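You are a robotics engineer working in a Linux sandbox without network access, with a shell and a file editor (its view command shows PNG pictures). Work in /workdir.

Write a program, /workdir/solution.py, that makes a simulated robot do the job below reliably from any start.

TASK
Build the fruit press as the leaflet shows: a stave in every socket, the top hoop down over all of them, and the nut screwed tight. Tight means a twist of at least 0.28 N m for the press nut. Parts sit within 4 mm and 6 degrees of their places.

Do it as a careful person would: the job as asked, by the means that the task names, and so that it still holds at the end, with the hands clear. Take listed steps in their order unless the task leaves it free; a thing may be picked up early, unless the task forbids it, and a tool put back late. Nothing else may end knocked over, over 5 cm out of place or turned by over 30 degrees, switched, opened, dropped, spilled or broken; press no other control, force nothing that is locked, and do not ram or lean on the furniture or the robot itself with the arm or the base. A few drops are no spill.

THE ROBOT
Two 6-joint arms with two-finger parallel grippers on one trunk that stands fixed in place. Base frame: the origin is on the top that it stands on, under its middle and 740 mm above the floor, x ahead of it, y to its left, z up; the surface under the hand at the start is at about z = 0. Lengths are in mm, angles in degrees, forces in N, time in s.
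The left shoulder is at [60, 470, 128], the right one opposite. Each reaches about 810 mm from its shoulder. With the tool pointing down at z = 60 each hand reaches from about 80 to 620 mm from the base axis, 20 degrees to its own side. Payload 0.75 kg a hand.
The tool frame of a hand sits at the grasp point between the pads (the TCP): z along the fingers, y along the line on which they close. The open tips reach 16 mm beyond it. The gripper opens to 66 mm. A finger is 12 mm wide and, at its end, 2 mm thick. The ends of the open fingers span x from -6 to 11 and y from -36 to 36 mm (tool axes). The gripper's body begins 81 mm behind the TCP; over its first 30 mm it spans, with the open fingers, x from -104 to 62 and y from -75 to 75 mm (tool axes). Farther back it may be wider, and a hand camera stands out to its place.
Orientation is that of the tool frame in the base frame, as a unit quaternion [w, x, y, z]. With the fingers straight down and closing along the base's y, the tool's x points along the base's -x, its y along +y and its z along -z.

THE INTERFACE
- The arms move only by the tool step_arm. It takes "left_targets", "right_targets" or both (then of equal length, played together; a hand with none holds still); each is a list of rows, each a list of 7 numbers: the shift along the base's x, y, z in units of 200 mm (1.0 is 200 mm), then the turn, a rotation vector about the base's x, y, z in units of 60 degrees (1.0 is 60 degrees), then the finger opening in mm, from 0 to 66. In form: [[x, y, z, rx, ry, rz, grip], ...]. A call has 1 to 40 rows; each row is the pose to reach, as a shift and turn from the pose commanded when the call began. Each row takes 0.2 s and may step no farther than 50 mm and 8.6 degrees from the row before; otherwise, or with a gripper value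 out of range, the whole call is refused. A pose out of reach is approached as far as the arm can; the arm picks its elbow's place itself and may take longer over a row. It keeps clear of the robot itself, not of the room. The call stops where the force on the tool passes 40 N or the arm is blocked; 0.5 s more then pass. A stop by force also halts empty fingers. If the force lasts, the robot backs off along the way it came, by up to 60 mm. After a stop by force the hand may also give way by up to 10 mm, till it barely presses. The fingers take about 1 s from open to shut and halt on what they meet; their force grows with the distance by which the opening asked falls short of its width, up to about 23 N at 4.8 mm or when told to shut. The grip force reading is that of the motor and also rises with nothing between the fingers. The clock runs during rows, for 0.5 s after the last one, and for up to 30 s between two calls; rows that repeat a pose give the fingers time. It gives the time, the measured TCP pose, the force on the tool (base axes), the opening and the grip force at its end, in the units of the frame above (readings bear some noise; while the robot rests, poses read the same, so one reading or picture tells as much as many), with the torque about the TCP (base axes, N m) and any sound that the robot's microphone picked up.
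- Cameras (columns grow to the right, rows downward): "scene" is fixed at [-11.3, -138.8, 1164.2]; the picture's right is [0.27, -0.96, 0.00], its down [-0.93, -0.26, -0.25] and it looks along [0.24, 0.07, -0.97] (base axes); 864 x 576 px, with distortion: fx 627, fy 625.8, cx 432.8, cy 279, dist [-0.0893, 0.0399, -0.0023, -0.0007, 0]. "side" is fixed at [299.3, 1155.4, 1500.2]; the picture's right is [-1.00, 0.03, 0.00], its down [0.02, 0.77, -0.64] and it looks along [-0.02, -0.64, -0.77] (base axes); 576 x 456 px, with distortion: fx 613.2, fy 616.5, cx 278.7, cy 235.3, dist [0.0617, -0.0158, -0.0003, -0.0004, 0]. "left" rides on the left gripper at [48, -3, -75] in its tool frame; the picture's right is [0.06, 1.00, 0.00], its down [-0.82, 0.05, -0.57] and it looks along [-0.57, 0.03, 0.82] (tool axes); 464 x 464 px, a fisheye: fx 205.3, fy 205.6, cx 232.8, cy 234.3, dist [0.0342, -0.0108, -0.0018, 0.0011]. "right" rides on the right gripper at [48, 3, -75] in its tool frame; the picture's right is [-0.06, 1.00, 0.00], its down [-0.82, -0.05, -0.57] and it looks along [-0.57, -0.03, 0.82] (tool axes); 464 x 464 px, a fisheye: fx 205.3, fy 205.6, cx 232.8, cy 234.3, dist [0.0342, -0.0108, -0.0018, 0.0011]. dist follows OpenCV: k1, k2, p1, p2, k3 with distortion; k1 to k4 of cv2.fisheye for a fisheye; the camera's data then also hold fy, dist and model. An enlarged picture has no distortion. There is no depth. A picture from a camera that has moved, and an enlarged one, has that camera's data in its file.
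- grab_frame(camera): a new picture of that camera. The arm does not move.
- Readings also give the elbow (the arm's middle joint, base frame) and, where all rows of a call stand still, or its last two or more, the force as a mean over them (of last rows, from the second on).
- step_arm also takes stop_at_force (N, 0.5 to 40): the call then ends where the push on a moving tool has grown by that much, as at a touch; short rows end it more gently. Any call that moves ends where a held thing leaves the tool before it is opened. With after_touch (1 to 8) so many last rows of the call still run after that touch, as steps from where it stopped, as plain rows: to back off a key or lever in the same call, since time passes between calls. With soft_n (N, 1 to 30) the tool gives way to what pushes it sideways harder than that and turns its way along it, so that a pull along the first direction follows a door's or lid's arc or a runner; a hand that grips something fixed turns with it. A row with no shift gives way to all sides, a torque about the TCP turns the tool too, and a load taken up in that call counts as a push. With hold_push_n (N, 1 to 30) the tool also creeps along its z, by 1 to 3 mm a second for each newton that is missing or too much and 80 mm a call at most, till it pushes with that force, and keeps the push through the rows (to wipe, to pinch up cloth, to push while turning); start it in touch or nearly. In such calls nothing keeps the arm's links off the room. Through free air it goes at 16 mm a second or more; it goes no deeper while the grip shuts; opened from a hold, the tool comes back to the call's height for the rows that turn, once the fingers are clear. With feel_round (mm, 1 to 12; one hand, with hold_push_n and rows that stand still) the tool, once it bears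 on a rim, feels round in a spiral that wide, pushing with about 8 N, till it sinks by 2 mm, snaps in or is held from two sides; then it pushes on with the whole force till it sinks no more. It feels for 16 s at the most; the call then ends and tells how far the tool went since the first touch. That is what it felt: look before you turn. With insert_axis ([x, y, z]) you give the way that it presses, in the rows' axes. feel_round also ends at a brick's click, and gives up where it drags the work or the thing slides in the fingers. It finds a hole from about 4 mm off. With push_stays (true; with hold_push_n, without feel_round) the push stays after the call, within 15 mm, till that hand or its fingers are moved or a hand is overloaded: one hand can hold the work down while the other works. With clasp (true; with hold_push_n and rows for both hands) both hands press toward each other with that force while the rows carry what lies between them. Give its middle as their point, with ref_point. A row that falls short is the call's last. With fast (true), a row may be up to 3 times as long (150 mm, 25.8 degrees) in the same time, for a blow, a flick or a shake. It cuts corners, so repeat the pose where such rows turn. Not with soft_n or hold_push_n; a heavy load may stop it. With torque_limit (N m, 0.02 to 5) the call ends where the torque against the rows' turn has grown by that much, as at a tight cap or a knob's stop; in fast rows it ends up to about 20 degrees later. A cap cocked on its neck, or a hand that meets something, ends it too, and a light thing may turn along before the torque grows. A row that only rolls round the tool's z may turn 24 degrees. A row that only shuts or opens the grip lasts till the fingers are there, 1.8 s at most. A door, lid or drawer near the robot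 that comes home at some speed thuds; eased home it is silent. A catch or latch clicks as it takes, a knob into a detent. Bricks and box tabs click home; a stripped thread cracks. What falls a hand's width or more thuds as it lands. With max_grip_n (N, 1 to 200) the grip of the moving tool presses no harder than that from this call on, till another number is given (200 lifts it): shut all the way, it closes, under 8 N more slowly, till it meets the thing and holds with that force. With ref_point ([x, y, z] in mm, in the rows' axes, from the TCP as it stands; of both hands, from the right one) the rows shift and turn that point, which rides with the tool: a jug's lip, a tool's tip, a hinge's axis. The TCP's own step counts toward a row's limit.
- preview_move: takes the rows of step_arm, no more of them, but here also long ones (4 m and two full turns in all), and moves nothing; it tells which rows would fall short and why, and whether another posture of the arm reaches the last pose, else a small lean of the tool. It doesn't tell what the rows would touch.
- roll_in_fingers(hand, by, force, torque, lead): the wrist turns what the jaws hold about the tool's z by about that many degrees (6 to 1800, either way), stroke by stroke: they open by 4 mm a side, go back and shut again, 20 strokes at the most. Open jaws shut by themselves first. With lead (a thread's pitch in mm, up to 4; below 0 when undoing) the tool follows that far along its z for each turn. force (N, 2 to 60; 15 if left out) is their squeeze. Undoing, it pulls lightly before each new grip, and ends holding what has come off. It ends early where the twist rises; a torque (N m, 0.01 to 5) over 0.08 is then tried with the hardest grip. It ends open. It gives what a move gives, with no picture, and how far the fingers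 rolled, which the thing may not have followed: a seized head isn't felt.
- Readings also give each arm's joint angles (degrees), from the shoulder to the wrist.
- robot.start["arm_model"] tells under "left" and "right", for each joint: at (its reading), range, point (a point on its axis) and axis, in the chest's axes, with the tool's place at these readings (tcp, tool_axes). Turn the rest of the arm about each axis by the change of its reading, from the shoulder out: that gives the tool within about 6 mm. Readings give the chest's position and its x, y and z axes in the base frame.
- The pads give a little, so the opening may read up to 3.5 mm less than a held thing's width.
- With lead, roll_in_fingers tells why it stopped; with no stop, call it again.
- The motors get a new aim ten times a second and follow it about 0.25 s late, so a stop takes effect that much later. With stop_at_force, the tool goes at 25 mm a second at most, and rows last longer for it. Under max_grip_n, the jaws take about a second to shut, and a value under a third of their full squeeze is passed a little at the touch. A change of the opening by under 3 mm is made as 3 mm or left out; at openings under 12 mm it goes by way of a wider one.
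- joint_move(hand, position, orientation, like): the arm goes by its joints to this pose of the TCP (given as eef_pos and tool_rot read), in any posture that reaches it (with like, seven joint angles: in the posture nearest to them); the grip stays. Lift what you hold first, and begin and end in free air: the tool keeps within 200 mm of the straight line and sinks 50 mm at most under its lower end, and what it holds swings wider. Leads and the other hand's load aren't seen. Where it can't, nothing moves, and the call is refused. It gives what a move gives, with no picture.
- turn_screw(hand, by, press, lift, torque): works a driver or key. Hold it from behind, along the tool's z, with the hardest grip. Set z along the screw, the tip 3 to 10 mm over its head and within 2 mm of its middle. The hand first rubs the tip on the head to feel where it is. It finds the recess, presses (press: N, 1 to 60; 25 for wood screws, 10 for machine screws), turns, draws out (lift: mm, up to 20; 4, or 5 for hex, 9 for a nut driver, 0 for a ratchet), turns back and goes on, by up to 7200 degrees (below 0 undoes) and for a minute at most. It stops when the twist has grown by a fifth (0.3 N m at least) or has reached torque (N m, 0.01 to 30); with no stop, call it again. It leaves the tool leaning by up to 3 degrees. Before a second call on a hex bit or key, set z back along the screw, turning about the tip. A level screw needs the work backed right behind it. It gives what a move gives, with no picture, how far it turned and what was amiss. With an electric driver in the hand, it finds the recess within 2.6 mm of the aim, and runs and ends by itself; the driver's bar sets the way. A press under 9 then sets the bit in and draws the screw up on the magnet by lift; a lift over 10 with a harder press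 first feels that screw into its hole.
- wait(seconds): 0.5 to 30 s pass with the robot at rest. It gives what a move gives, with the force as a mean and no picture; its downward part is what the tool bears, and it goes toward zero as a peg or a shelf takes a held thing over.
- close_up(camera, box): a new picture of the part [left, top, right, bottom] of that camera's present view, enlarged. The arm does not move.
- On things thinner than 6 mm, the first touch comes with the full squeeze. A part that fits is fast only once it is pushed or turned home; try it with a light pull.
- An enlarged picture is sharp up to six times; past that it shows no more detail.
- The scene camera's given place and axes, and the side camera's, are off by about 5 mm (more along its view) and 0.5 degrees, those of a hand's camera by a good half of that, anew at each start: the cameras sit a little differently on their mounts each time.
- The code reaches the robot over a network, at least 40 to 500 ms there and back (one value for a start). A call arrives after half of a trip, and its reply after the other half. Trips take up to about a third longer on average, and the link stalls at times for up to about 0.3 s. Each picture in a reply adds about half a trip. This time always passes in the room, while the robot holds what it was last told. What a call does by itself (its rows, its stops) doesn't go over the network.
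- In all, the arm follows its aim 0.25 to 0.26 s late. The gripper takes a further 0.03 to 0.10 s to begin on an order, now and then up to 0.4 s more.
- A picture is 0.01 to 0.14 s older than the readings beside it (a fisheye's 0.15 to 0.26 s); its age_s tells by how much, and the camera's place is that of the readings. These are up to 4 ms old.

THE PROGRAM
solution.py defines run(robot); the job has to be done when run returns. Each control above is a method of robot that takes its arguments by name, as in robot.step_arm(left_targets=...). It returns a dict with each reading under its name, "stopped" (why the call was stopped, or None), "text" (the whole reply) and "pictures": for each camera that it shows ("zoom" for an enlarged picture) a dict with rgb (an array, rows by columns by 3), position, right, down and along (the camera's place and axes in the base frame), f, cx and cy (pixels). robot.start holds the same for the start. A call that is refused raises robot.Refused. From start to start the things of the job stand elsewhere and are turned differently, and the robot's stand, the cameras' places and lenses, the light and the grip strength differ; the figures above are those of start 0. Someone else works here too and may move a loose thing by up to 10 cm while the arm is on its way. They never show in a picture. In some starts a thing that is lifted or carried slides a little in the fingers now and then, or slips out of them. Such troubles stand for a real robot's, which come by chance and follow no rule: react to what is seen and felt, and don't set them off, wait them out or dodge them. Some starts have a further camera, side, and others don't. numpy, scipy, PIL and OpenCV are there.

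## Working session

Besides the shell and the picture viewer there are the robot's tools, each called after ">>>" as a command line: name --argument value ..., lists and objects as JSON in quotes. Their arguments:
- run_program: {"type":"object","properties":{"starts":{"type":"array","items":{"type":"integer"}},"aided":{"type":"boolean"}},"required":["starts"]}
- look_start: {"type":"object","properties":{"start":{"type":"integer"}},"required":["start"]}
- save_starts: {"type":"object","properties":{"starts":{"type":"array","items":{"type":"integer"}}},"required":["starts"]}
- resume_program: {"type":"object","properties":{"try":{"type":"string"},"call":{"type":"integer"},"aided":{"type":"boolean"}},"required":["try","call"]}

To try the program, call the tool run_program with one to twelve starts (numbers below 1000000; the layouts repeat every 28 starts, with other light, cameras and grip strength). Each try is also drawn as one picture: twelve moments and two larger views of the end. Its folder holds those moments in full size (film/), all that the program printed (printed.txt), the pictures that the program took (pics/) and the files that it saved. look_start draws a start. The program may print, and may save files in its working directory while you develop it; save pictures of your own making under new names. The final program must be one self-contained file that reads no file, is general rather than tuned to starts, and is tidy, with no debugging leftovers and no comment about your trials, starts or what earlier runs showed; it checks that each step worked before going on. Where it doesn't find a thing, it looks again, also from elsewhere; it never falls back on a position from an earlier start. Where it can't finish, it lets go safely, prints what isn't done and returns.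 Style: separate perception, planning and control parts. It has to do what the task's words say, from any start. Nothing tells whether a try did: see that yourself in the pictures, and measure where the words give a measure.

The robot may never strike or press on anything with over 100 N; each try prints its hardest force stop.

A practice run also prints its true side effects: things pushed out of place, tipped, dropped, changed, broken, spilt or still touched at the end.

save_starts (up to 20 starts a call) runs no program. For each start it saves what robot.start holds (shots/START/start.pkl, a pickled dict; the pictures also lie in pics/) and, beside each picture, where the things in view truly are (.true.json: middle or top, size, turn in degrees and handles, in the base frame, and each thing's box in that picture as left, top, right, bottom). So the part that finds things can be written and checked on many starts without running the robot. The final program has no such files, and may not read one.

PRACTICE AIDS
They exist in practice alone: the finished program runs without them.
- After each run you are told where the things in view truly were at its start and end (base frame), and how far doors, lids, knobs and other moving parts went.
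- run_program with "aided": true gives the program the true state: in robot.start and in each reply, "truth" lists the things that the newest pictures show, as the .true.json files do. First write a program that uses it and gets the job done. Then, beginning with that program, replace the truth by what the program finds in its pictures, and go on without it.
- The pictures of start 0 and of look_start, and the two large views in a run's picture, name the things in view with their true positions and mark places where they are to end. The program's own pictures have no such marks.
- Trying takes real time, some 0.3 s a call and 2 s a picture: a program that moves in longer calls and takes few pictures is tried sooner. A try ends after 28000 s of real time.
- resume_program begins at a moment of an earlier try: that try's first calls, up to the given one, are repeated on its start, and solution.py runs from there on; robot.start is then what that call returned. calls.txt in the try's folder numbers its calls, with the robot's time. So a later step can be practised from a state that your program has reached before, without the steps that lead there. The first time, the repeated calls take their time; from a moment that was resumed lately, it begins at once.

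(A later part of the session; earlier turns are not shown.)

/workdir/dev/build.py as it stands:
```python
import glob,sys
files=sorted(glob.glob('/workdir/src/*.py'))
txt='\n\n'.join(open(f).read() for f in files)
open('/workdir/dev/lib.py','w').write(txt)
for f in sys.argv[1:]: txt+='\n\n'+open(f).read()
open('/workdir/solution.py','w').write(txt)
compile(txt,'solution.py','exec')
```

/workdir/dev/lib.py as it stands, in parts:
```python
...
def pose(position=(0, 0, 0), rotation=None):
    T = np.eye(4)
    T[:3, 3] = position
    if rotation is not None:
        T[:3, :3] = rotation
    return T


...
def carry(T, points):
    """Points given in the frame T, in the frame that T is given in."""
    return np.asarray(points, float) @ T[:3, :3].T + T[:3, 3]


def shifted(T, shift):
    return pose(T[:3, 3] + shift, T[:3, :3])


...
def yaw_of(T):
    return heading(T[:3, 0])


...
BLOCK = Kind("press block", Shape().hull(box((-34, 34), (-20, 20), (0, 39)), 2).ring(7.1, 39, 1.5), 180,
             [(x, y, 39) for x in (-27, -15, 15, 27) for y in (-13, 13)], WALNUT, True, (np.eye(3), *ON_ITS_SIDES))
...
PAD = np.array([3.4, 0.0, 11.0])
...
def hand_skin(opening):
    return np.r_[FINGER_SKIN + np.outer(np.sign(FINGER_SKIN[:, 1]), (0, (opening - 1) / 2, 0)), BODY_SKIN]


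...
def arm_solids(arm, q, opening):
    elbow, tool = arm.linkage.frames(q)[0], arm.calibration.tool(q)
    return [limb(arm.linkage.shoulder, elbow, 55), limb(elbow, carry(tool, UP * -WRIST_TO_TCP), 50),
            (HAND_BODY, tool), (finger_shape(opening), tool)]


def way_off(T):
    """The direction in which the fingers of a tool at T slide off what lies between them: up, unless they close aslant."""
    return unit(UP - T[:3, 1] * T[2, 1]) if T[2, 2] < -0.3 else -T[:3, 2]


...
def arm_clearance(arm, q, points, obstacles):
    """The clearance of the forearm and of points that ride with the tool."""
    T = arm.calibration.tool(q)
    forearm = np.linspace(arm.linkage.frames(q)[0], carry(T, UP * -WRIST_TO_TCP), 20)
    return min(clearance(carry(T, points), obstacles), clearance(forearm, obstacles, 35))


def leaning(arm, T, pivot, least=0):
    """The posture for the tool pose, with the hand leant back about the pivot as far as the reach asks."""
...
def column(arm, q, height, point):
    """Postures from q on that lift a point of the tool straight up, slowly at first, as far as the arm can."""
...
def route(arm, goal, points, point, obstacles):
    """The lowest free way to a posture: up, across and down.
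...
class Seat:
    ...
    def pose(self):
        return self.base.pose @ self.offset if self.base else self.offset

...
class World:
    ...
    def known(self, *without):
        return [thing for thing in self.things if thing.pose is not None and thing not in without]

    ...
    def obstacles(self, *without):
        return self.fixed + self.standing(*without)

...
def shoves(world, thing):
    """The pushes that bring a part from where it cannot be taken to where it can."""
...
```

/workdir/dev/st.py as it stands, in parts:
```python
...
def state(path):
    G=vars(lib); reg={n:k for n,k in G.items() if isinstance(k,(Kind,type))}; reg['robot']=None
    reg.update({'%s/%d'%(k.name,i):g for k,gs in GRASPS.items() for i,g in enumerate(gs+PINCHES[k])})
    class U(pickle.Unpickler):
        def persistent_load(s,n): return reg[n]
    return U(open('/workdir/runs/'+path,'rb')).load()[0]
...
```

```bash
cd /workdir; cat src/60_control.py src/65_rig.py
```

```text
# =============================================================================
# Control: one arm
# =============================================================================

class Arm:
    """One arm: its readings, its commanded posture and the play between the two.

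    Friction lets each joint rest anywhere in a band round its command.  The
    band's middle and half width are tracked, and every move commands a joint
    beyond its goal by just that much.
    """

    STILL = np.array([0.02, 0.03, 0.03, 0.04, 0.04, 0.1])
    SCATTER = np.array([0.08, 0.15, 0.22, 0.1, 0.1, 0.15])

    def __init__(self, robot, hand):
        self.robot, self.hand = robot, hand
        start = robot.start
        self.linkage = Linkage(np.add(start["arm_model"][hand]["point"][1], start["chest position"]))
        self.read(start)
        self.fisheye = View(start["pictures"][hand])
        self.given_mount = inverse(self.reading) @ self.fisheye.camera
        self.calibration = Calibration(self.linkage, self.given_mount)
        self.command, self.opening, self.in_step = self.linkage.joints(self.reading), 66.0, False
        self.play = np.zeros((6, 2))
        self.doubt = np.tile(np.diag([0.2, 0.12]) ** 2, (6, 1, 1))
        self.stopped = None
        self.load = self.grasp = self.in_hand = None

    def read(self, reply):
        w, x, y, z = reply[self.hand + "_tool_rot"]
        self.reading = pose(reply[self.hand + "_eef_pos"], Rotation.from_quat([x, y, z, w]).as_matrix())
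        q = np.array(reply[self.hand + "_joint angles"], float)[[0, 1, 3, 4, 5, 6]]
        q *= [-1, 1, 1, -1, 1, -1] if self.hand == "left" else 1
        weights = np.r_[[1 / 0.06] * 3, [1 / 0.08] * 3]
        misfit = step_between(self.linkage.tool(q), self.reading, self.reading[:3, 3])
        rows = np.r_[self.linkage.jacobian(q) * weights[:, None], np.eye(6) / 0.04]
        self.q = q + np.linalg.lstsq(rows, np.r_[misfit * weights, np.zeros(6)], rcond=None)[0]
        self.width = reply[self.hand + "_grip_width"]
        self.twist = abs(np.dot(reply[self.hand + "_ft_torque"], self.reading[:3, 2]))
        self.reply = reply

    @property
    def tool(self):
        return self.calibration.tool(self.q)

    @property
    def load_pose(self):
        return self.tool @ self.in_hand

    @property
    def burden(self):
        """What it holds, as a list of (shape, pose) pairs."""
        return [(self.load.kind.shape, self.load_pose)] if self.load else []

    @property
    def is_holding(self):
        return max(self.grasp.width - 4.5, 0.5) < self.width < self.grasp.width + 3.5

    def could_hold(self, T):
        """Whether the pads would lie flat on the load if that were at the pose T."""
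        G = self.grasp.tool
        step = step_between(G, inverse(T) @ self.tool, carry(G, PAD))
        return norm(np.cross(step[:3], G[:3, 1])) < 12 and abs(step[3:] @ G[:3, 1]) < 4.5

    def tool_for(self, T, z):
        """The tool pose that has the load over the pose T at the height z."""
        return shifted(T, UP * (z - T[2, 3])) @ inverse(self.in_hand)

    def outlook(self, T):
        """The view, for planning, that the hand's camera would have with the tool at T."""
        self.fisheye.camera = T @ self.calibration.mount()
        self.fisheye.screens = [(finger_shape(self.width), T)] + ([(self.load.kind.shape, T @ self.in_hand)] if self.load else [])
        return self.fisheye

    def look(self, points=None):
        """A picture of the hand's camera, enlarged on the points if there are any."""
        if points is None:
            view = camera_view(self.robot, self.hand)
        else:
            view = View(self.robot.close_up(camera=self.hand, box=self.outlook(self.tool).box_round(points))["pictures"]["zoom"])
        misfit = step_between(self.linkage.tool(self.q), view.camera @ inverse(self.given_mount), self.linkage.tool(self.q)[:3, 3])
        self.q = self.q + np.linalg.solve(self.linkage.jacobian(self.q), misfit)
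        view.camera = self.tool @ self.calibration.mount()
        view.screens = [(finger_shape(self.width), self.tool)]
        return view

    def band(self, q):
        """Middle and half width of the range in which reading minus command comes to rest."""
        load = loads(q)
        middle = np.array([0, 0, 0.25, 0, 0.1, 0]) + np.array([0, 2.07, 0, 0.6, 0.36, 0]) * load
        half = np.array([0.14, 0.46 + 1.13 * abs(load[1]), 0.4, 0.12, 0.23, 0.24])
        return middle + self.play[:, 0], np.maximum(half + self.play[:, 1], 0.3 * half)

    def send(self, commands, **options):
        """Plays joint commands as rows, with more put in where they are too far apart."""
        rows = [q for a, b in zip([self.command, *commands], commands) for q in self.linkage.rows_between(a, b)]
        self.stopped = None
        while rows and not self.stopped:
            origin = self.linkage.tool(self.command)
            steps = [step_between(origin, self.linkage.tool(q), origin[:3, 3]) for q in rows[:40]]
            targets = [[*map(float, step[3:] / 200), *map(float, step[:3] / 60), float(self.opening)] for step in steps]
            try:
                reply = self.robot.step_arm(**{self.hand + "_targets": targets}, **options)
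            except self.robot.Refused as refusal:
                raise Setback(f"a move was refused: {refusal}") from refusal
            self.read(reply)
            self.command, rows = rows[len(steps) - 1], rows[40:]
            self.stopped = reply["stopped"] or ("out of reach" if "out of reach" in reply["text"] else None)
        if self.stopped:
            self.command, self.in_step = self.q - self.band(self.q)[0], False
        return not self.stopped

    def follow(self, path, free=True, rest=1):
        """Moves through postures.  In free air the outcome corrects the friction bands, and a stop is a setback."""
        commands, command, last, way = [], self.command, self.q, np.zeros(6)
        for q in path:
            moves = np.abs(q - last) > self.STILL
            way, last = np.where(moves, np.sign(q - last), way), np.where(moves, q, last)
            middle, half = self.band(last)
            if not commands and len(path) > 1:
                commands.append(np.where(moves, self.q - middle + 0.7 * way * half, command))
            command = np.where(way != 0, last - middle + way * half, command)
            commands.append(command.clip(JOINT_LOW + [2, 2, 12, 2, 2, 2], JOINT_HIGH - 2))
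        before = self.q
        if not self.send(commands + commands[-1:] * rest) and free:
            raise Setback(f"the {self.hand} arm was stopped: {self.stopped}")
        if free:
            self.learn(way, min(np.abs(self.q - before).max(), 40))

    def learn(self, way, travel):
        self.doubt += np.diag([0.02 + 0.002 * travel, 0.005 + 0.001 * travel]) ** 2
        middle, half = self.band(self.q)
        for j in np.flatnonzero(way):
            sight = np.array([1.0, -way[j]])
            gain = self.doubt[j] @ sight / (sight @ self.doubt[j] @ sight + (0.8 * self.SCATTER[j]) ** 2)
            self.play[j] += gain * (self.q[j] - self.command[j] - middle[j] + way[j] * half[j])
            self.doubt[j] -= np.outer(gain, sight @ self.doubt[j])

    def fall_in_step(self):
        """Makes the commanded posture known again, by a joint move on the spot."""
        T = self.linkage.tool(self.command)
        x, y, z, w = Rotation.from_matrix(T[:3, :3]).as_quat()
        with contextlib.suppress(self.robot.Refused):
            self.read(self.robot.joint_move(hand=self.hand, position=[float(v) for v in T[:3, 3]],
                                            orientation=[float(v) for v in (w, x, y, z)],
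                                            like=self.reply[self.hand + "_joint angles"]))
            self.in_step = True

    def slide(self, T, pace=6.0, **options):
        """Moves the tool along a straight line, pace mm a row."""
        start = self.tool
        step = step_between(start, T, start[:3, 3])
        count = int(max(norm(step[3:]) / pace, norm(step[:3]) / 4)) + 1
        path = [self.calibration.joints(blend(start, T, (i + 1) / count)) for i in range(count)]
        if any(q is None for q in path):
            raise Setback("a pose is out of reach")
        self.follow(path, **options)

    def trim(self, T, point, side, height=2.0, angle=1.0, along=UP):
        """Brings a point of the tool within side, height (taken along a direction) and angle of its place.

        Every joint that is moved lands a little off, so only those move that are worth it.
        """
        weights = np.eye(6) / angle
        weights[3:, 3:] = np.eye(3) / side + np.outer(along, along) * (1 / height - 1 / side)
        for _ in range(5):
            pivot = carry(self.tool, point)
            miss = weights @ step_between(self.tool, T, pivot)
            if norm(miss) < 1:
                return
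            slopes = weights @ self.linkage.jacobian(self.q, carry(self.linkage.tool(self.q), point))
            choices = []
            for used in list(itertools.product((0, 1), repeat=6))[1:]:
                part = slopes * used
                change = np.linalg.solve(part.T @ part + 0.01 * np.eye(6), part.T @ miss)
                left = np.sum((miss - part @ change) ** 2)
                choices.append((left + 0.35 * np.sum((part * self.SCATTER) ** 2), tuple(change)))
            self.follow([self.q + min(choices)[1]])

    def grip(self, opening):
        """Sets the fingers' opening with the arm at ease, pushing on nothing."""
        self.doubt[1:3, 0, 0] += 0.15 ** 2
        self.opening = opening
        self.send([self.q - self.band(self.q)[0]] * 2)

    def roll(self, angle, **options):
        """Rolls the tool on by an angle, gently; False if it was stopped."""
        shares = np.linspace(0, 1, int(abs(angle) / 6) + 2)[1:]
        return self.send([self.command + np.eye(6)[5] * angle * share for share in [*shares, 1]], **options)
# =============================================================================
# Control: getting about and looking
# =============================================================================

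PARKED = np.array([0.0, -55.0, 120.0, 0.0, 110.0, 0.0])
TABLE = (-60, 760), (-720, 720)
LOOKOUTS = [np.array([x, y * side, 90.0]) for x, y in ((170, 110), (420, 120), (220, 320), (420, 380), (260, 520))
            for side in (1, -1)]


class Rig:
    """Both arms with their cameras.  One arm works at a time, while the other is folded away."""

    def __init__(self, robot):
        self.robot = robot
        self.arms = [Arm(robot, "left"), Arm(robot, "right")]
        self.world = World(self.arms)
        self.scene_error = None

    def nearest(self, point):
        return min(self.arms, key=lambda arm: norm(point - arm.linkage.shoulder))

    def go(self, arm, q):
        """Goes to a posture by a free way."""
        points, point, other = hand_skin(arm.width), PAD, self.world.other(arm)
        if arm.load:
            points, point = np.r_[points, carry(arm.in_hand, part_skin(arm.load.kind))], arm.in_hand[:3, 3]
        obstacles = self.world.obstacles() + arm_solids(other, other.q, other.width) + other.burden
        arm.follow(route(arm, q, points, point, obstacles), rest=2)
        if not arm.in_step:
            arm.fall_in_step()

    def park(self, arm):
        if np.abs(arm.q - PARKED).max() > 5:
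            self.go(arm, PARKED)

    def travel(self, arm, q):
        self.park(self.world.other(arm))
        self.go(arm, q)

    def hover(self, arm, T, point):
        """Travels to a tool pose, leaning back about a point of the tool if the reach asks for it."""
        self.travel(arm, leaning(arm, T, carry(T, point))[0])

    def see_fingers(self, arm):
        """Measures where the camera sits against the fingertips."""
        arm.grip(44)
        view = arm.look(carry(arm.tool, [(3, -30, 16), (3, 30, 16), (15, -40, -15), (15, 40, -15)]))
        view.screens = []
        fit = measure(view, finger_shape(arm.width), arm.tool, (0.4, 0.4, 0.4, 3, 3, 3), pivot=carry(arm.tool, (0, 0, 16)))
        if fit.support > SEEN:
            arm.calibration.seat = inverse(fit.pose) @ view.camera
        arm.grip(66)

    def see_press(self, arm):
        """Takes the arm's bearings from the press, if it is seen."""
        press, view = self.world.press, arm.look()
        shape, others = self.world.outline(press)
        pivot, spread = carry(press.pose, (0, 0, 60)), np.array([0.4, 0.4, 0.4, 2.2, 2.2, 2.2])
        if arm.calibration.is_made:
            fit = measure(view, shape, press.pose, spread, others + arm.burden, pivot)
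            if fit.support < SURE:
                wide = measure(view, shape, press.pose, 3 * spread, others + arm.burden, pivot)
                fit = wide if wide.support > fit.support + 0.07 else fit
        else:
            fit = seek_press(view, press.pose, others)
        if fit.support > SEEN:
            arm.calibration.add_sighting(arm.q, press.pose @ inverse(fit.pose) @ view.camera, fit.information, pivot)
        return fit.support > SEEN

    def calibrate(self, arm):
        """Looks at the press from four postures, unless that has been done."""
        if arm.calibration.is_made:
            return
        self.see_fingers(arm)
        for tilt, roll, side in ((15, 0, 0), (20, 80, 12), (35, -10, 0), (15, -80, -12), (25, 40, -8), (5, -40, 8), (0, 0, 0)):
            self.travel(arm, overlook(arm, carry(self.world.press.pose, (0, 0, 50)), tilt, roll, side))
            if self.see_press(arm) and arm.calibration.is_made:
                return
        raise Setback(f"the {arm.hand} hand's camera does not see the press")

    def see(self, arm, shape, starts, spread, others=(), pivot=None, is_possible=lambda T: True):
        """The pose of a shape near one of the starts, or None.  In doubt it looks again, three times as widely."""
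        best = Fit(None)
        for spread in (np.array(spread), 3 * np.array(spread)):
            view = arm.look(carry(starts[0], shape.frame(2 * spread[3])))
            for start in starts:
                fit = measure(view, shape, start, spread, others, pivot)
                best = fit if fit.support > best.support and is_possible(fit.pose) else best
                if best.support > SURE:
                    return best.pose
        return best.pose if best.support > SEEN else None

    def see_load(self, arm):
        """Measures how the part sits in the fingers, in which it may have swung."""
        kind, pivot, taken = arm.load.kind, carry(arm.tool, PAD), arm.tool @ inverse(arm.grasp.tool)
        swung = [nudged(taken, np.r_[arm.tool[:3, 1] * angle, 0, 0, 0], pivot) for angle in (0, 15, -15, 30, -30, 50, -50)]
        for starts in ([arm.load_pose], swung) if arm.is_holding else ():
            T = self.see(arm, kind.shape, starts, kind.spread(arm.load_pose, 3, 2, 1.5, 1.5), (), pivot, arm.could_hold)
            if T is not None:
                arm.in_hand = inverse(arm.tool) @ T
                return
        raise Setback(f"the {kind.name} is not seen in the hand")

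    def locate(self, arm, thing, lean, side, height=3.0):
        """Measures a thing's pose anew.  One that is not seen is lost, unless it is on the spindle."""
        shape, others = self.world.outline(thing)
        spread = thing.kind.spread(thing.pose, lean, max(1.5, side / 2), side, height)
        T = self.see(arm, shape, [thing.pose], spread, others + arm.burden)
        if T is None:
            if not (thing.seat and thing.seat.on_spindle):
                self.world.lose(thing)
            raise Setback(f"the {thing.kind.name} is not seen where it should be")
        self.world.place(thing, T)

    def scene(self):
        """The scene camera's view with both arms folded away."""
        for arm in self.arms:
            self.park(arm)
        view = camera_view(self.robot, "scene")
        if self.scene_error is None:
            self.scene_error = misplacement(view, [arm.linkage.shoulder for arm in self.arms])
        view.camera = self.scene_error @ view.camera
        return view

    def view_from(self, arm, q, point):
        """The view of a hand's camera in a posture, lined up with the press or rack that is near the point."""
        self.travel(arm, q)
        arm.grip(66)
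        view = arm.look()
        bases = [thing for thing in self.world.known() if thing.kind in (PRESS, EMPTY_RACK)]
        for base in sorted(bases, key=lambda base: norm(base.pose[:3, 3] - point))[:1]:
            shape, others = self.world.outline(base)
            fit = measure(view, shape, base.pose, (0.7, 0.7, 1, 4, 4, 3), others, base.kind.middle(base.pose))
            if fit.support > SEEN and norm(base.pose[:3, 3] - point) < 250:
                view.camera = base.pose @ inverse(fit.pose) @ view.camera
        return view

    def glance(self, point):
        """The view of the nearer hand's camera over a point."""
        arm = self.nearest(point)
        if self.world.press.pose is not None:
            self.calibrate(arm)
        return self.view_from(arm, overlook(arm, point * (1, 1, 0) + UP * 90), point)


class Finder(Rig):
    """Keeps track of where the things are."""

    def lookouts(self, near):
        """Views of the table with the area that each covers: the scene camera's, then the hands', the nearest first."""
        yield self.scene(), TABLE
        for point in sorted(LOOKOUTS, key=lambda point: norm(point - near)):
            with contextlib.suppress(Setback):
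                yield self.glance(point), [(max(low, value - 270), min(high, value + 270)) for value, (low, high) in zip(point, TABLE)]

    def spot(self, thing, view, area):
        """Looks in one view for a thing that stands on the table."""
        world, kind = self.world, thing.kind
        for start in candidates(view, kind, area, functools.partial(world.has_room, kind)):
            T = confirm(view, kind, start, world.standing())
            if T is not None and world.has_room(kind, flat(T)):
                return world.place(thing, flat(T))

    def screened(self, view):
        """The view without the robot and the leaflet, whose outlines and drawings could pass for parts."""
        arms = [arm for arm in self.arms if norm(arm.tool[:3, 3] - view.eye) > 150]
        view.screens += self.world.fixed + [solid for arm in arms for solid in arm_solids(arm, arm.q, arm.width)]
        view.screens += [(LEAFLET.shape, thing.pose) for thing in self.world.known() if thing.kind is LEAFLET]
        return view

    def haunts(self, thing):
        """Views in which to look for a part that may have fallen, each with a place and some poses that are worth a try."""
        world, kind, place = self.world, thing.kind, thing.kind.middle(thing.last_pose)
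        seats = [seat.pose for seat in world.vacant(kind) if norm((seat.pose - thing.last_pose)[:2, 3]) < 30]
        yield self.scene(), place, seats[:2] + [thing.last_pose]
        for T in candidates(self.screened(self.scene()), kind, TABLE, functools.partial(world.has_room, kind))[:2]:
            if norm((T[:3, 3] - place)[:2]) > 0.7 * RUMMAGE_REACH:
                yield self.scene(), T[:3, 3], [T]
        with contextlib.suppress(Setback):
            yield self.glance(place), place, seats[:2]
        for point in sorted(LOOKOUTS, key=lambda point: norm(point - place)):
            yield self.scene(), point, []
            with contextlib.suppress(Setback):
                yield self.glance(point), point, []

    def second_look(self, kind, pairs, eye):
        """Looks from close by at a part for which a view from the eye gave (score, pose) pairs.  Gives the best such pair."""
        def best(pairs, default=(0, None)):
            return max([default] + [pair for pair in pairs if self.world.could_lie(kind, pair[1])], key=lambda pair: pair[0])

        poses = distinct(kind, [T for score, T in pairs if score > pairs[0][0] - 0.25], 4)
        middle, known = kind.middle(poses[0]), self.world.standing()
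        view = self.screened(self.view_from(*best_overlook(self.world, kind, poses[0]), middle))
        starts = [shifted(T, unit(middle - eye) * depth) for T in poses for depth in (0, 14, -14, 28, -28)]
        found = best(scored(view.closer(carry(poses[0], kind.shape.frame(30))), kind, starts, 5, known))
        return found if found[0] > SURE else best(itertools.chain(*suspects(view, kind, middle, known)), found)

    def trace(self, thing):
        """Looks for a part that may lie any way up, first round its last place.  The longer it takes, the less proof is asked."""
        score, T = 0, None
        for count, (view, centre, starts) in enumerate(self.haunts(thing)):
            for pairs in suspects(self.screened(view), thing.kind, centre, self.world.standing(), starts)[:3]:
                if score <= SURE:
                    with contextlib.suppress(Setback):
                        score, T = max((score, T), self.second_look(thing.kind, pairs, view.eye), key=lambda pair: pair[0])
            if score > max(SEEN, SURE - 0.05 * count):
                return self.world.place_fallen(thing, T)

    def find(self, things):
        """Looks for things from one lookout after another till all are found."""
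        for thing in things:
            if thing.handled:
                self.trace(thing)
        standing = [thing for thing in things if not thing.handled]
        places = [thing.last_pose[:3, 3] for thing in standing if thing.last_pose is not None]
        for view, area in self.lookouts(places[0] if places else np.zeros(3)) if standing else ():
            for thing in standing:
                if thing.pose is None:
                    self.spot(thing, view, area)
            if all(thing.pose is not None for thing in standing):
                return
        for thing in standing:
            if thing.pose is None and thing.last_pose is not None and thing.kind in GRASPS:
                self.trace(thing)

    def review(self):
        """Checks that the loose parts are still where they were, and looks anew for those that aren't or have fallen."""
        world, view = self.world, self.scene()
        parts = [thing for thing in world.known() if thing.kind in GRASPS and not thing.seat]
        gone = [part for part in parts if part.is_astray or confirm(view, part.kind, part.pose, world.standing(part)) is None]
        for part in gone:
            world.lose(part)
        self.find(gone)
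```

```bash
cd /workdir; cat dev/st.py dev/tplan.py dev/go.sh dev/brief.sh dev/sum.sh; cat dev/hooks.py
```

```text
import sys,os,pickle,time; sys.path.insert(0,'/workdir/dev')
import lib; from lib import *
np.set_printoptions(precision=1,suppress=True,linewidth=200)
def state(path):
    G=vars(lib); reg={n:k for n,k in G.items() if isinstance(k,(Kind,type))}; reg['robot']=None
    reg.update({'%s/%d'%(k.name,i):g for k,gs in GRASPS.items() for i,g in enumerate(gs+PINCHES[k])})
    class U(pickle.Unpickler):
        def persistent_load(s,n): return reg[n]
    return U(open('/workdir/runs/'+path,'rb')).load()[0]
def gname(k,g): return (GRASPS[k]+[None]*(100-len(GRASPS[k]))+PINCHES[k]).index(g)
from fitgeo import *; import pickle,json,glob,time
OUT={**pickle.load(open('/tmp/find_0.pkl','rb'))[2],**pickle.load(open('/tmp/find_14.pkl','rb'))[2]}
class FA:
    def __init__(s,hand,y,rng=None):
        s.hand=hand; s.linkage=Linkage([60,y,128]); s.calibration=Calibration(s.linkage,np.eye(4))
        if rng is not None: s.calibration.values[:6]+=rng.normal(size=6)*1.7
def mkworld(s,rng=None):
    tr=json.load(open(glob.glob('/workdir/shots/%d/pics/*scene*.true.json'%(s%28))[0]))['things']; s%=28
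    w=World([FA('left',470,rng),FA('right',-470,rng)]); st=[t for t in tr if t['name']=='oak stave']; rk=[st[2],st[7]]
    for th in list(w.things):
        k=th.kind; m=[t for t in tr if t['name']==k.name]
        if k is RACK: t=rk.pop()
        elif m: t=m[0]; tr.remove(t)
        else:
            T=pickle.load(open('/workdir/dev/leaflets.pkl','rb'))[s] if k is LEAFLET else flat(OUT[s,k.name][0][1]); w.place(th,upright(*T[:2,3]) if k is PRESS else T); continue
        w.place(th,upright(*t['centre'][:2],0,t['yaw']))
    return w
def tilt(g): G=g.tool; return '%s%d'%('w' if g.width==28 and g.gape<50 else '',round(np.sign(-G[2,0])*np.degrees(np.arccos(-G[2,2]))))
def do(w,seat):
    line=''
    for k in range(4):
        try: m=next_move(w,seat)
        except Setback as e: return line+' FAIL'
        if isinstance(m,Shove): line+=' SHOVE %s %s:%.0f'%(m.arm.hand[0],m.shift.round(),m.cost); m.thing.pose=shifted(m.thing.pose,m.shift-12*unit(m.shift)); continue
        if isinstance(m,Swap): return line+' SWAP'
        line+=' %s%s:%.0f'%(m.arm.hand[0].upper(),tilt(m.grasp),m.cost)+('d%d'%m.leave.drop if m.leave.drop else ''); m.thing.pose=m.leave.pose; m.thing.seat=m.seat
        if m.seat is seat: m.thing.fitted=True; return line
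    return line+' LOOP'
if __name__=='__main__':
  for s in map(int,sys.argv[1:]):
    w=mkworld(s,np.random.default_rng(s) if s>=28 else None); line='%2d'%s; t0=time.time()
    for step in w.steps:
        line+=' |'+step[0].kind.name.split()[-1][:2]; left=list(step)
        while left:
            seat=hardest(w,left); left.remove(seat); line+=do(w,seat)+(',' if left else '')
    print(line,'%.0fs'%(time.time()-t0),flush=True)
#!/bin/bash
echo "CFG.update($1)" > /workdir/dev/e_x.py; [ -n "$2" ] && echo -e "$2" >> /workdir/dev/e_x.py
cd /workdir && python3 dev/build.py dev/hooks.py dev/e_x.py && echo built
#!/bin/bash
grep -v '^  slide\|^  grip\|^  trim\|^  go \|^    #\|see_load\|^  stroke\|see_nut' /workdir/runs/$(printf %03d $1)_start${2:-*}/log.txt | tr -s ' ' | cut -c1-190
#!/bin/bash
for d in "$@"; do for r in /workdir/runs/$(printf %03d $d)_*; do echo "== $r"; grep -n 'SETBACK\|SHOVE\|RELAY\|END\|Error\|    !' $r/log.txt | grep -v 'torque' | cut -c1-200; 
awk '/^MOVE/{if(l)print l; l=NR":"$0; sub(/ from.*to /," ",l); sub(/\([0-9.]*s\)/,"",l); n=0} /peck=False/{l=l" x"} /peck=True/{l=l" ok"} /MISFIT/{s=$0; sub(/.*[a-z] /,"",s); l=l" | "s} END{print l}' $r/log.txt | tr -s ' ' | cut -c1-170; done; done
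import pickle, time, traceback, copy, io
np.set_printoptions(precision=1,suppress=True,linewidth=200)
LOG=[]; OUT=open('log.txt','w'); STATE=dict(calls=0,clock=0,b=None,quiet=0); MOVES=[]
def note(*a): print(*a,file=OUT,flush=True)
_G=globals()
_NAMES={id(k.shape):n for n,k in list(_G.items()) if isinstance(k,Kind) and n!='FEET'}; _NAMES[id(RIMS)]='RIMS'
def keep(name,view,**k):
    if not hasattr(view,'raw'): view.raw=cv2.imencode('.png',view.image.astype(np.uint8),[cv2.IMWRITE_PNG_COMPRESSION,1])[1]
    LOG.append(dict(name=name,png=view.raw,camera=view.camera.copy(),focal=view.focal,centre=view.centre,lens=view.lens,distortion=view.distortion,call=STATE['calls'],**k))
_measure=measure
def measure(view,shape,start,spread,others=(),pivot=None,**k):
    f=_measure(view,shape,start,spread,others,pivot,**k)
    if not STATE['quiet']:
        n=_NAMES.get(id(shape),'other'); px=visible_edges(view,shape,f.pose,others)[1]
        keep(n,view,pose=f.pose,start=start,spread=spread,px=px,support=f.support,pivot=pivot,others=[(_NAMES[id(s)],T) for s,T in others if id(s) in _NAMES],screens=[T for s,T in view.screens],width=STATE.get('width'))
        note('    #%d %s %.2f n%d'%(len(LOG)-1,n,f.support,f.count),step_between(start,f.pose,start[:3,3] if pivot is None else pivot))
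    return f
_candidates=candidates
def candidates(view,kind,*a,**k):
    STATE['quiet']+=1; t=time.process_time()
    try: r=_candidates(view,kind,*a,**k)
    finally: STATE['quiet']-=1
    keep('search '+kind.name,view); note('   #%d candidates %s'%(len(LOG)-1,kind.name),[tuple(np.r_[T[:2,3],yaw_of(T)].round().astype(int).tolist()) for T in r],'%.1fs'%(time.process_time()-t)); return r
_suspects=suspects
def _kn(known): return [(_NAMES[id(s)],T) for s,T in known if id(s) in _NAMES]
_scored=scored
def scored(view,kind,poses,depth,known):
    STATE['quiet']+=1
    try: r=_scored(view,kind,poses,depth,known)
    finally: STATE['quiet']-=1
    keep('scored '+kind.name,view,pose=r[0][1],support=r[0][0],px=visible_edges(view,kind.shape,r[0][1],known)[1],poses=poses,known=_kn(known),table=view.table)
    note('    #%d scored'%(len(LOG)-1),[(round(s,2),kind.middle(T).round().astype(int).tolist(),round(lean_of(T))) for s,T in r[:3]]); return r
_rummage=rummage
def rummage(view,kind,centre,known):
    r=_rummage(view,kind,centre,known); keep('rummage '+kind.name,view,px=visible_edges(view,kind.shape,r[0])[1],centre_=centre,known=_kn(known),table=view.table); return r
def suspects(view,kind,centre,known,starts=()):
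    t=time.process_time(); n=len(LOG); r=_suspects(view,kind,centre,known,starts)
    note('   #%d suspects %s at %s'%(n,kind.name,centre),[(round(float(p[0][0]),2),kind.middle(p[0][1]).round().astype(int).tolist(),round(lean_of(p[0][1]))) for p in r],'%.1fs'%(time.process_time()-t)); return r
_second=Finder.second_look
def second_look(self,kind,pairs,eye):
    s,T=_second(self,kind,pairs,eye); note('   #%d SECOND %s %.2f'%(len(LOG)-1,kind.name,s),'' if T is None else 'at %s lean %.0f'%(kind.middle(T),lean_of(T))); return s,T
Finder.second_look=second_look
class Spy:
    def __init__(s,r): s.r=r; s.start=r.start; s.Refused=r.Refused
    def __getattr__(s,n):
        def f(**k):
            STATE['calls']+=1; r=getattr(s.r,n)(**k); STATE['clock']=r.get('clock') or STATE['clock']
            if r.get('stopped') or 'sound' in r.get('text','') or 'out of reach' in r.get('text',''): note('    !',n,r.get('stopped'),'|',r['text'].split('chest axes')[-1][40:400].replace('\n',' '),r.get('sound'))
            return r
        return f
def where(arm):
    w=STATE['b'].world; T=arm.load_pose if arm.load else arm.tool; P=np.eye(4) if w.press.pose is None else w.press.pose
    return '%s %s lean %.1f w%.1f c%d t%.0f'%(arm.hand[0],carry(inverse(P),T[:3,3]),lean_of(T if arm.load else T@pose((0,0,0),FINGERS_DOWN)),arm.width,STATE['calls'],STATE['clock'])
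def spy(cls,name):
    g=getattr(cls,name); static=isinstance(cls.__dict__[name],staticmethod)
    def f(*a,**k):
        c=STATE['calls']; arm=next(x for x in a if isinstance(x,Arm))
        if name=='look': STATE['width']=arm.width; return g(*a,**k)
        r=g(*a,**k); extra=''
        if name in('trim','slide'): extra=step_between(arm.tool,a[1],carry(arm.tool,a[2] if name=='trim' else PAD))
        if name=='stroke': extra='twist %.2f'%STATE.pop('twist',0)
        if name=='see_load': extra=step_between(arm.grasp.tool,inverse(arm.in_hand),carry(arm.grasp.tool,PAD))
        if name=='see_nut': extra=np.r_[a[2].pose[:3,3],yaw_of(a[2].pose)]
        note('  %s%s %s +%d'%(name,'' if r is None else '=%s'%r,where(arm),STATE['calls']-c),extra); return r
    setattr(cls,name,staticmethod(f) if static else f)
for _n in('trim','slide','grip','look'): spy(Arm,_n)
spy(Rig,'go'); spy(Rig,'see_load'); spy(Handler,'peck'); spy(Builder,'stroke'); spy(Builder,'see_nut')
_roll=Arm.roll
def roll(self,*a,**k):
    r=_roll(self,*a,**k); STATE['twist']=max(STATE.get('twist',0),self.twist); return r
Arm.roll=roll
_follow=Arm.follow
def follow(self,path,*a,**k):
    q,u=self.q.copy(),self.command.copy(); r=_follow(self,path,*a,**k); MOVES.append((self.hand,len(path),k.get('free',True),q,u,path[-1],self.q.copy(),self.command.copy(),self.play.copy(),STATE['clock'])); return r
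Arm.follow=follow
_next=next_move
def next_move(world,seat):
    t=time.process_time(); m=_next(world,seat)
    if isinstance(m,Shove): note('SHOVE %s %s cost %.1f from %s by %s (%.1fs)'%(seat.kind.name,m.arm.hand,m.cost,m.thing.pose[:3,3],m.shift,time.process_time()-t)); return m
    if isinstance(m,Swap): note('SWAP %s %s pinch %d cost %.1f (%.1fs)'%(seat.kind.name,m.arm.hand,PINCHES[seat.kind].index(m.grasp),m.cost,time.process_time()-t)); return m
    note('MOVE %s %s grasp %d cost %.1f drop %g %s from %s to %s (%.1fs)'%(seat.kind.name,m.arm.hand,(GRASPS[seat.kind]+[None]*(100-len(GRASPS[seat.kind]))+PINCHES[seat.kind]).index(m.grasp),m.cost,m.leave.drop,'' if m.seat is seat else 'RELAY',m.thing.pose[:3,3],carry(inverse(world.press.pose),m.seat.pose[:3,3]),time.process_time()-t)); return m
_misfit=Seat.misfit
def misfit(self,T):
    r=_misfit(self,T); note('  MISFIT %s %.2f'%(self.kind.name,r),step_between(np.eye(4),inverse(self.pose)@T,np.zeros(3))); return r
Seat.misfit=misfit
_place=World.place
def place(self,thing,T):
    if thing.pose is None: note('  FOUND %s %s yaw %.0f lean %.0f'%(thing.kind.name,T[:3,3],yaw_of(T),lean_of(T)))
    return _place(self,thing,T)
World.place=place
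def _setback(self,*a):
    Exception.__init__(self,*a); st=[f.name for f in traceback.extract_stack()[:-1] if f.name not in('f','<lambda>')]
    if 'column' not in st and not ('best_overlook' in st and 'leaning' in st): note('SETBACK',*a,'c%d'%STATE['calls'],'/'.join(st[-5:]))
Setback.__init__=_setback
def _registry():
    r={n:k for n,k in _G.items() if isinstance(k,(Kind,type)) and getattr(k,'__module__',None)==Kind.__module__}
    r.update({'%s/%d'%(k.name,i):g for k,gs in GRASPS.items() for i,g in enumerate(gs+PINCHES[k])}); return r
def dump(obj,path,robot):
    ids={id(v):n for n,v in _registry().items()}; ids[id(robot)]='robot'
    class P(pickle.Pickler):
        def persistent_id(s,o): return ids.get(id(o))
    with open(path,'wb') as f: P(f).dump(obj)
def checkpoint(b):
    note('CHECKPOINT call %d'%STATE['calls']); dump((b,STATE['calls']),'state_%d.pkl'%STATE['calls'],b.robot)
def restore(robot,path):
    reg=_registry(); reg['robot']=robot
    class U(pickle.Unpickler):
        def persistent_load(s,n): return reg[n]
    b,STATE['calls']=U(open(path,'rb')).load(); STATE['b']=b; return b
def _slim(self):
    d=dict(self.__dict__); d['image']=np.zeros((2,2,3),np.float32); d['fields']={}; d['zoom']=None; d.pop('raw',None); return d
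View.__getstate__=_slim
def _slim_arm(self):
    d=dict(self.__dict__); d['reply']={k:v for k,v in d['reply'].items() if k!='pictures'}; return d
Arm.__getstate__=_slim_arm
def _checked(name):
    g=getattr(Builder,name)
    def f(self,*a):
        try: checkpoint(self)
        except Exception as e: note('no checkpoint',repr(e))
        return g(self,*a)
    setattr(Builder,name,f)
_checked('advance'); _checked('tighten')
_init=Builder.__init__
def init(self,robot): STATE['b']=self; _init(self,robot)
Builder.__init__=init
_run=run
def run(robot):
    robot=Spy(robot)
    try: _G.get('experiment',_run)(robot)
    except Exception: traceback.print_exc(file=OUT); print(traceback.format_exc(limit=-3))
    finally:
        note('END calls %d clock %.0f cpu %.0f'%(STATE['calls'],STATE['clock'],time.process_time())); pickle.dump(LOG,open('log.pkl','wb')); pickle.dump(MOVES,open('moves.pkl','wb'))
class Enough(Exception): pass
CFG=dict(restore=None,fills=99,p=0,seed=0,per=1,kinds=None,share=(0.1,0.95))
_fill=Builder.fill
def fill(self,seat):
    if CFG['fills']<=0: raise Enough()
    _fill(self,seat); CFG['fills']-=1
Builder.fill=fill
_follow2=Arm.follow
def follow(self,path,*a,**k):
    if self.load and len(path)>12 and CFG['p'] and getattr(self.load,'drops',0)<CFG['per'] and (not CFG['kinds'] or self.load.kind.name in CFG['kinds']):
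        rng=np.random.default_rng(CFG['seed']*100000+STATE['calls'])
        if rng.random()<CFG['p']:
            n=max(2,int(len(path)*rng.uniform(*CFG['share']))); self.load.drops=getattr(self.load,'drops',0)+1
            _follow2(self,path[:n],free=False,rest=0); self.opening=min(66,self.width+8); note('INJECT drop',self.load.kind.name,where(self),self.load_pose[:3,3])
            _follow2(self,path[n:n+3] or path[-1:],free=False,rest=0); raise Setback('injected drop')
    return _follow2(self,path,*a,**k)
Arm.follow=follow
def resumed(robot):
    b=restore(robot,'/workdir/runs/'+CFG['restore']) if CFG['restore'] else Builder(robot)
    if 'prepare' in _G: prepare(b)
    try: b.build()
    except Setback as s: print('Stopped',s)
    except Enough: pass
    b.withdraw(); print(b.undone())
experiment=resumed
```

```bash
cd /workdir; python3 dev/build.py >/dev/null; cat > /tmp/t.py <<'E'
from st import *
b=state('025_start34/state_388.pkl'); w=b.world
seat=w.steps[7][0]
for t in w.known(): 
    if not t.seat: print(t.kind.name,t.pose[:3,3],yaw_of(t.pose))
th=[t for t in w.known() if t.kind is BLOCK and not t.fitted][0]
sh=sorted(shoves(w,th),key=lambda s:s.cost); print(len(sh))
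for s in sh[:25]:
    arm=s.arm; T=th.pose@s.G; H=shifted(T,way_off(T)*50)
    q,lean=leaning(arm,H,carry(H,PAD))
    other=w.other(arm); obs=w.obstacles()+arm_solids(other,other.q,other.width)
    out=[]
    for op in (66,0):
        pts=hand_skin(op)
        col=column(arm,q,290,PAD)
        out.append([round(arm_clearance(arm,c,pts,obs)) for c in col])
    try: route(arm,q,hand_skin(66),PAD,obs); ok='ok'
    except Setback: ok='NO'
    try: route(arm,q,hand_skin(0),PAD,obs); ok+=' ok'
    except Setback: ok+=' NO'
    print(arm.hand,round(s.cost,1),s.shift,T[:3,3],T[:3,2]*10,T[:3,0]*10,ok,out[0],out[1])
E
cd dev; OMP_NUM_THREADS=1 PYTHONPATH=/workdir/dev:$PYTHONPATH timeout 500 python3 /tmp/t.py
```

```text
press [312.7  79.8   0. ] 0.025278058979323018
rack [313.6 337.    3.1] 176.48886181387314
rack [247.9 243.4   4.4] -1.3450295356442767
leaflet [ 493.3 -270.1    0. ] -1.018066286591665
press block [  9.  -90.6   0. ] 169.54037669157344
press nut [277.7 536.6   0. ] 122.19154611469119
washer [496.1 315.4   0. ] 0.0013372501759909047
98
right 3.8 [66.8  5.5  0. ] [-48.6 -92.3  26.3] [ 4.7  0.4 -8.8] [ 5.1 -8.3  2.3] NO NO [32, 33, 32, 32, 31, 30, 28, 27, 26, 27, 28, 30, 32, 33, 26, 20, 16] [22, 33, 32, 32, 31, 30, 28, 27, 26, 27, 28, 30, 33, 33, 26, 20, 16]
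right 4.0 [ 65.9 -12.    0. ] [-45.7 -82.6  26.3] [ 4.4  1.6 -8.8] [ 7.1 -6.7  2.3] NO NO [31, 32, 31, 31, 29, 27, 25, 22, 20, 19, 20, 22, 24, 26, 30, 34, 36] [20, 24, 30, 31, 29, 27, 25, 22, 20, 19, 20, 22, 25, 28, 33, 38, 36]
right 4.3 [ 60.6 -28.6   0. ] [-44.1 -71.7  26.3] [ 4.1  2.3 -8.8] [ 8.1 -5.3  2.3] NO NO [22, 25, 28, 27, 26, 24, 22, 18, 15, 13, 12, 13, 16, 18, 21, 25, 28] [20, 23, 28, 27, 26, 24, 22, 18, 15, 13, 12, 13, 16, 20, 24, 29, 32]
right 4.4 [ 95.4 -17.4   0. ] [-45.7 -82.6  26.3] [ 4.4  1.6 -8.8] [ 7.1 -6.7  2.3] NO NO [31, 32, 31, 31, 29, 27, 25, 22, 20, 19, 20, 22, 24, 26, 30, 34, 36] [20, 24, 30, 31, 29, 27, 25, 22, 20, 19, 20, 22, 25, 28, 33, 38, 36]
right 4.5 [ 65.9 -12.    0. ] [-46.3 -84.1  25.7] [ 4.4  1.6 -8.8] [ 8.9 -2.1  4.1] NO NO [24, 24, 23, 22, 21, 20, 18, 17, 15, 14, 12, 10, 9, 8, 8, 11, 13] [20, 24, 23, 22, 21, 20, 18, 17, 15, 14, 12, 10, 9, 8, 8, 11, 13]
right 4.7 [ 60.6 -28.6   0. ] [-44.5 -73.3  25.7] [ 4.1  2.3 -8.8] [ 9.1 -0.6  4.1] NO NO [14, 19, 19, 18, 17, 15, 12, 9, 8, 7, 7, 7, 6, 6, 5, 6, 7] [20, 20, 19, 18, 17, 15, 12, 9, 8, 7, 7, 7, 6, 6, 5, 6, 7]
right 4.8 [66.8  5.5  0. ] [-48.5 -97.2  26.3] [ 3.9  2.7 -8.8] [ 8.6 -4.6  2.3] NO NO [32, 37, 40, 40, 40, 40, 40, 40, 40, 40, 40, 40, 40, 40, 40, 40, 40] [19, 23, 28, 33, 40, 40, 40, 40, 40, 40, 40, 40, 40, 40, 40, 40, 40]
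right 4.8 [ 87.7 -41.5   0. ] [-44.1 -71.7  26.3] [ 4.1  2.3 -8.8] [ 8.1 -5.3  2.3] NO NO [22, 25, 28, 27, 26, 24, 22, 18, 15, 13, 12, 13, 16, 18, 21, 25, 28] [20, 23, 28, 27, 26, 24, 22, 18, 15, 13, 12, 13, 16, 20, 24, 29, 32]
right 4.9 [ 60.6 -28.6   0. ] [-43.  -70.6  27.1] [ 4.1  2.3 -8.8] [ 5.  -8.7 -0. ] NO NO [25, 29, 28, 28, 28, 27, 25, 23, 23, 23, 25, 28, 24, 17, 10, 4, 0] [26, 29, 28, 28, 28, 27, 27, 27, 28, 30, 34, 30, 24, 17, 10, 4, 0]
right 4.9 [ 95.4 -17.4   0. ] [-46.3 -84.1  25.7] [ 4.4  1.6 -8.8] [ 8.9 -2.1  4.1] NO NO [24, 24, 23, 22, 21, 20, 18, 17, 15, 14, 12, 10, 9, 8, 8, 11, 13] [20, 24, 23, 22, 21, 20, 18, 17, 15, 14, 12, 10, 9, 8, 8, 11, 13]
right 5.1 [96.7  7.9  0. ] [-48.5 -97.2  26.3] [ 3.9  2.7 -8.8] [ 8.6 -4.6  2.3] NO NO [32, 37, 40, 40, 40, 40, 40, 40, 40, 40, 40, 40, 40, 40, 40, 40, 40] [19, 23, 28, 33, 40, 40, 40, 40, 40, 40, 40, 40, 40, 40, 40, 40, 40]
right 5.2 [66.8  5.5  0. ] [-48.7 -98.9  25.7] [ 3.9  2.7 -8.8] [9.1 0.2 4.1] NO NO [28, 33, 33, 33, 40, 40, 40, 37, 35, 35, 35, 35, 35, 35, 35, 36, 36] [20, 25, 30, 35, 40, 40, 40, 37, 35, 35, 35, 35, 35, 35, 35, 36, 36]
right 5.2 [ 87.7 -41.5   0. ] [-44.5 -73.3  25.7] [ 4.1  2.3 -8.8] [ 9.1 -0.6  4.1] NO NO [14, 19, 19, 18, 17, 15, 12, 9, 8, 7, 7, 7, 6, 6, 5, 6, 7] [20, 20, 19, 18, 17, 15, 12, 9, 8, 7, 7, 7, 6, 6, 5, 6, 7]
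right 5.3 [ 65.9 -12.    0. ] [-46.2 -85.9  25.5] [ 4.4  1.6 -8.8] [8.3 3.  4.7] NO NO [18, 20, 24, 27, 26, 23, 20, 15, 10, 7, 6, 2, -1, -2, 0, 2, 3] [22, 27, 32, 37, 39, 36, 31, 25, 18, 12, 7, 2, -1, -2, 0, 2, 3]
right 5.4 [ 87.7 -41.5   0. ] [-43.  -70.6  27.1] [ 4.1  2.3 -8.8] [ 5.  -8.7 -0. ] NO NO [25, 29, 28, 28, 28, 27, 25, 23, 23, 23, 25, 28, 24, 17, 10, 4, 0] [26, 29, 28, 28, 28, 27, 27, 27, 28, 30, 34, 30, 24, 17, 10, 4, 0]
right 5.5 [ 65.9 -12.    0. ] [-44.7 -86.6  26.3] [ 3.3  3.3 -8.8] [ 9.2 -3.1  2.3] NO NO [30, 30, 30, 30, 31, 40, 40, 40, 39, 37, 35, 35, 35, 36, 39, 40, 40] [18, 23, 28, 33, 40, 40, 40, 40, 39, 37, 35, 35, 35, 36, 39, 40, 40]
right 5.5 [ 60.6 -28.6   0. ] [-44.8 -72.3  25.7] [ 4.7  0.4 -8.8] [7.2 5.6 4.1] NO NO [3, 2, 1, 1, 0, -2, -3, -2, 0, 4, -1, -7, -13, -19, -21, -15, -19] [3, 2, 1, 1, 0, -2, -3, -2, 0, 4, 3, 2, 1, -5, -11, -15, -19]
right 5.5 [66.8  5.5  0. ] [-47.5 -96.   27.1] [ 3.9  2.7 -8.8] [ 5.7 -8.2 -0. ] NO NO [34, 39, 40, 40, 40, 40, 40, 40, 40, 40, 40, 40, 40, 40, 37, 32, 29] [24, 25, 27, 40, 40, 40, 40, 40, 40, 40, 40, 40, 40, 40, 37, 32, 29]
right 5.6 [66.8  5.5  0. ] [-49.3 -97.   25.7] [ 4.7  0.4 -8.8] [7.2 5.6 4.1] NO NO [27, 26, 25, 25, 24, 23, 22, 22, 23, 22, 16, 10, 5, 2, 0, 2, 2] [22, 26, 25, 25, 24, 23, 22, 22, 23, 24, 27, 24, 18, 13, 6, 2, 2]
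right 5.8 [96.7  7.9  0. ] [-48.7 -98.9  25.7] [ 3.9  2.7 -8.8] [9.1 0.2 4.1] NO NO [28, 33, 33, 33, 40, 40, 40, 37, 35, 35, 35, 35, 35, 35, 35, 36, 36] [20, 25, 30, 35, 40, 40, 40, 37, 35, 35, 35, 35, 35, 35, 35, 36, 36]
right 6.0 [ 95.4 -17.4   0. ] [-44.7 -86.6  26.3] [ 3.3  3.3 -8.8] [ 9.2 -3.1  2.3] NO NO [30, 30, 30, 30, 31, 40, 40, 40, 39, 37, 35, 35, 35, 36, 39, 40, 40] [18, 23, 28, 33, 40, 40, 40, 40, 39, 37, 35, 35, 35, 36, 39, 40, 40]
right 6.1 [ 87.7 -41.5   0. ] [-44.8 -72.3  25.7] [ 4.7  0.4 -8.8] [7.2 5.6 4.1] NO NO [3, 2, 1, 1, 0, -2, -3, -2, 0, 4, -1, -7, -13, -19, -21, -15, -19] [3, 2, 1, 1, 0, -2, -3, -2, 0, 4, 3, 2, 1, -5, -11, -15, -19]
right 6.1 [ 60.6 -28.6   0. ] [-44.  -75.   25.5] [ 4.1  2.3 -8.8] [7.7 4.4 4.7] NO NO [14, 17, 21, 23, 23, 23, 22, 16, 10, 5, 1, -1, -1, -3, -5, -3, -1] [22, 27, 30, 31, 32, 32, 32, 30, 25, 18, 12, 6, 0, -3, -5, -3, -1]
right 6.4 [ 65.9 -12.    0. ] [-45.2 -87.3  25.7] [ 4.4  1.6 -8.8] [5.5 7.3 4.1] NO NO [24, 23, 22, 22, 20, 19, 16, 14, 13, 14, 16, 19, 17, 12, 8, 4, 3] [24, 23, 22, 22, 20, 19, 16, 14, 13, 14, 16, 19, 23, 25, 23, 18, 15]
right 6.6 [ 87.7 -41.5   0. ] [-44.  -75.   25.5] [ 4.1  2.3 -8.8] [7.7 4.4 4.7] NO NO [14, 17, 21, 23, 23, 23, 22, 16, 10, 5, 1, -1, -1, -3, -5, -3, -1] [22, 27, 30, 31, 32, 32, 32, 30, 25, 18, 12, 6, 0, -3, -5, -3, -1]
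```

```bash
cd /workdir; ls runs/025_start34/pics | head -5; ls runs/025_start34/film; ls shots/6/pics
```

```text
000_left.json
000_left.png
000_right.json
000_right.png
000_scene.json
00_0s.png
01_48s.png
02_86s.png
03_157s.png
04_272s.png
05_399s.png
06_612s.png
07_802s.png
08_862s.png
09_911s.png
10_950s.png
11_991s.png
000_left.json
000_left.png
000_left.true.json
000_right.json
000_right.png
000_right.true.json
000_scene.json
000_scene.png
000_scene.true.json
000_side.json
000_side.png
000_side.true.json
```

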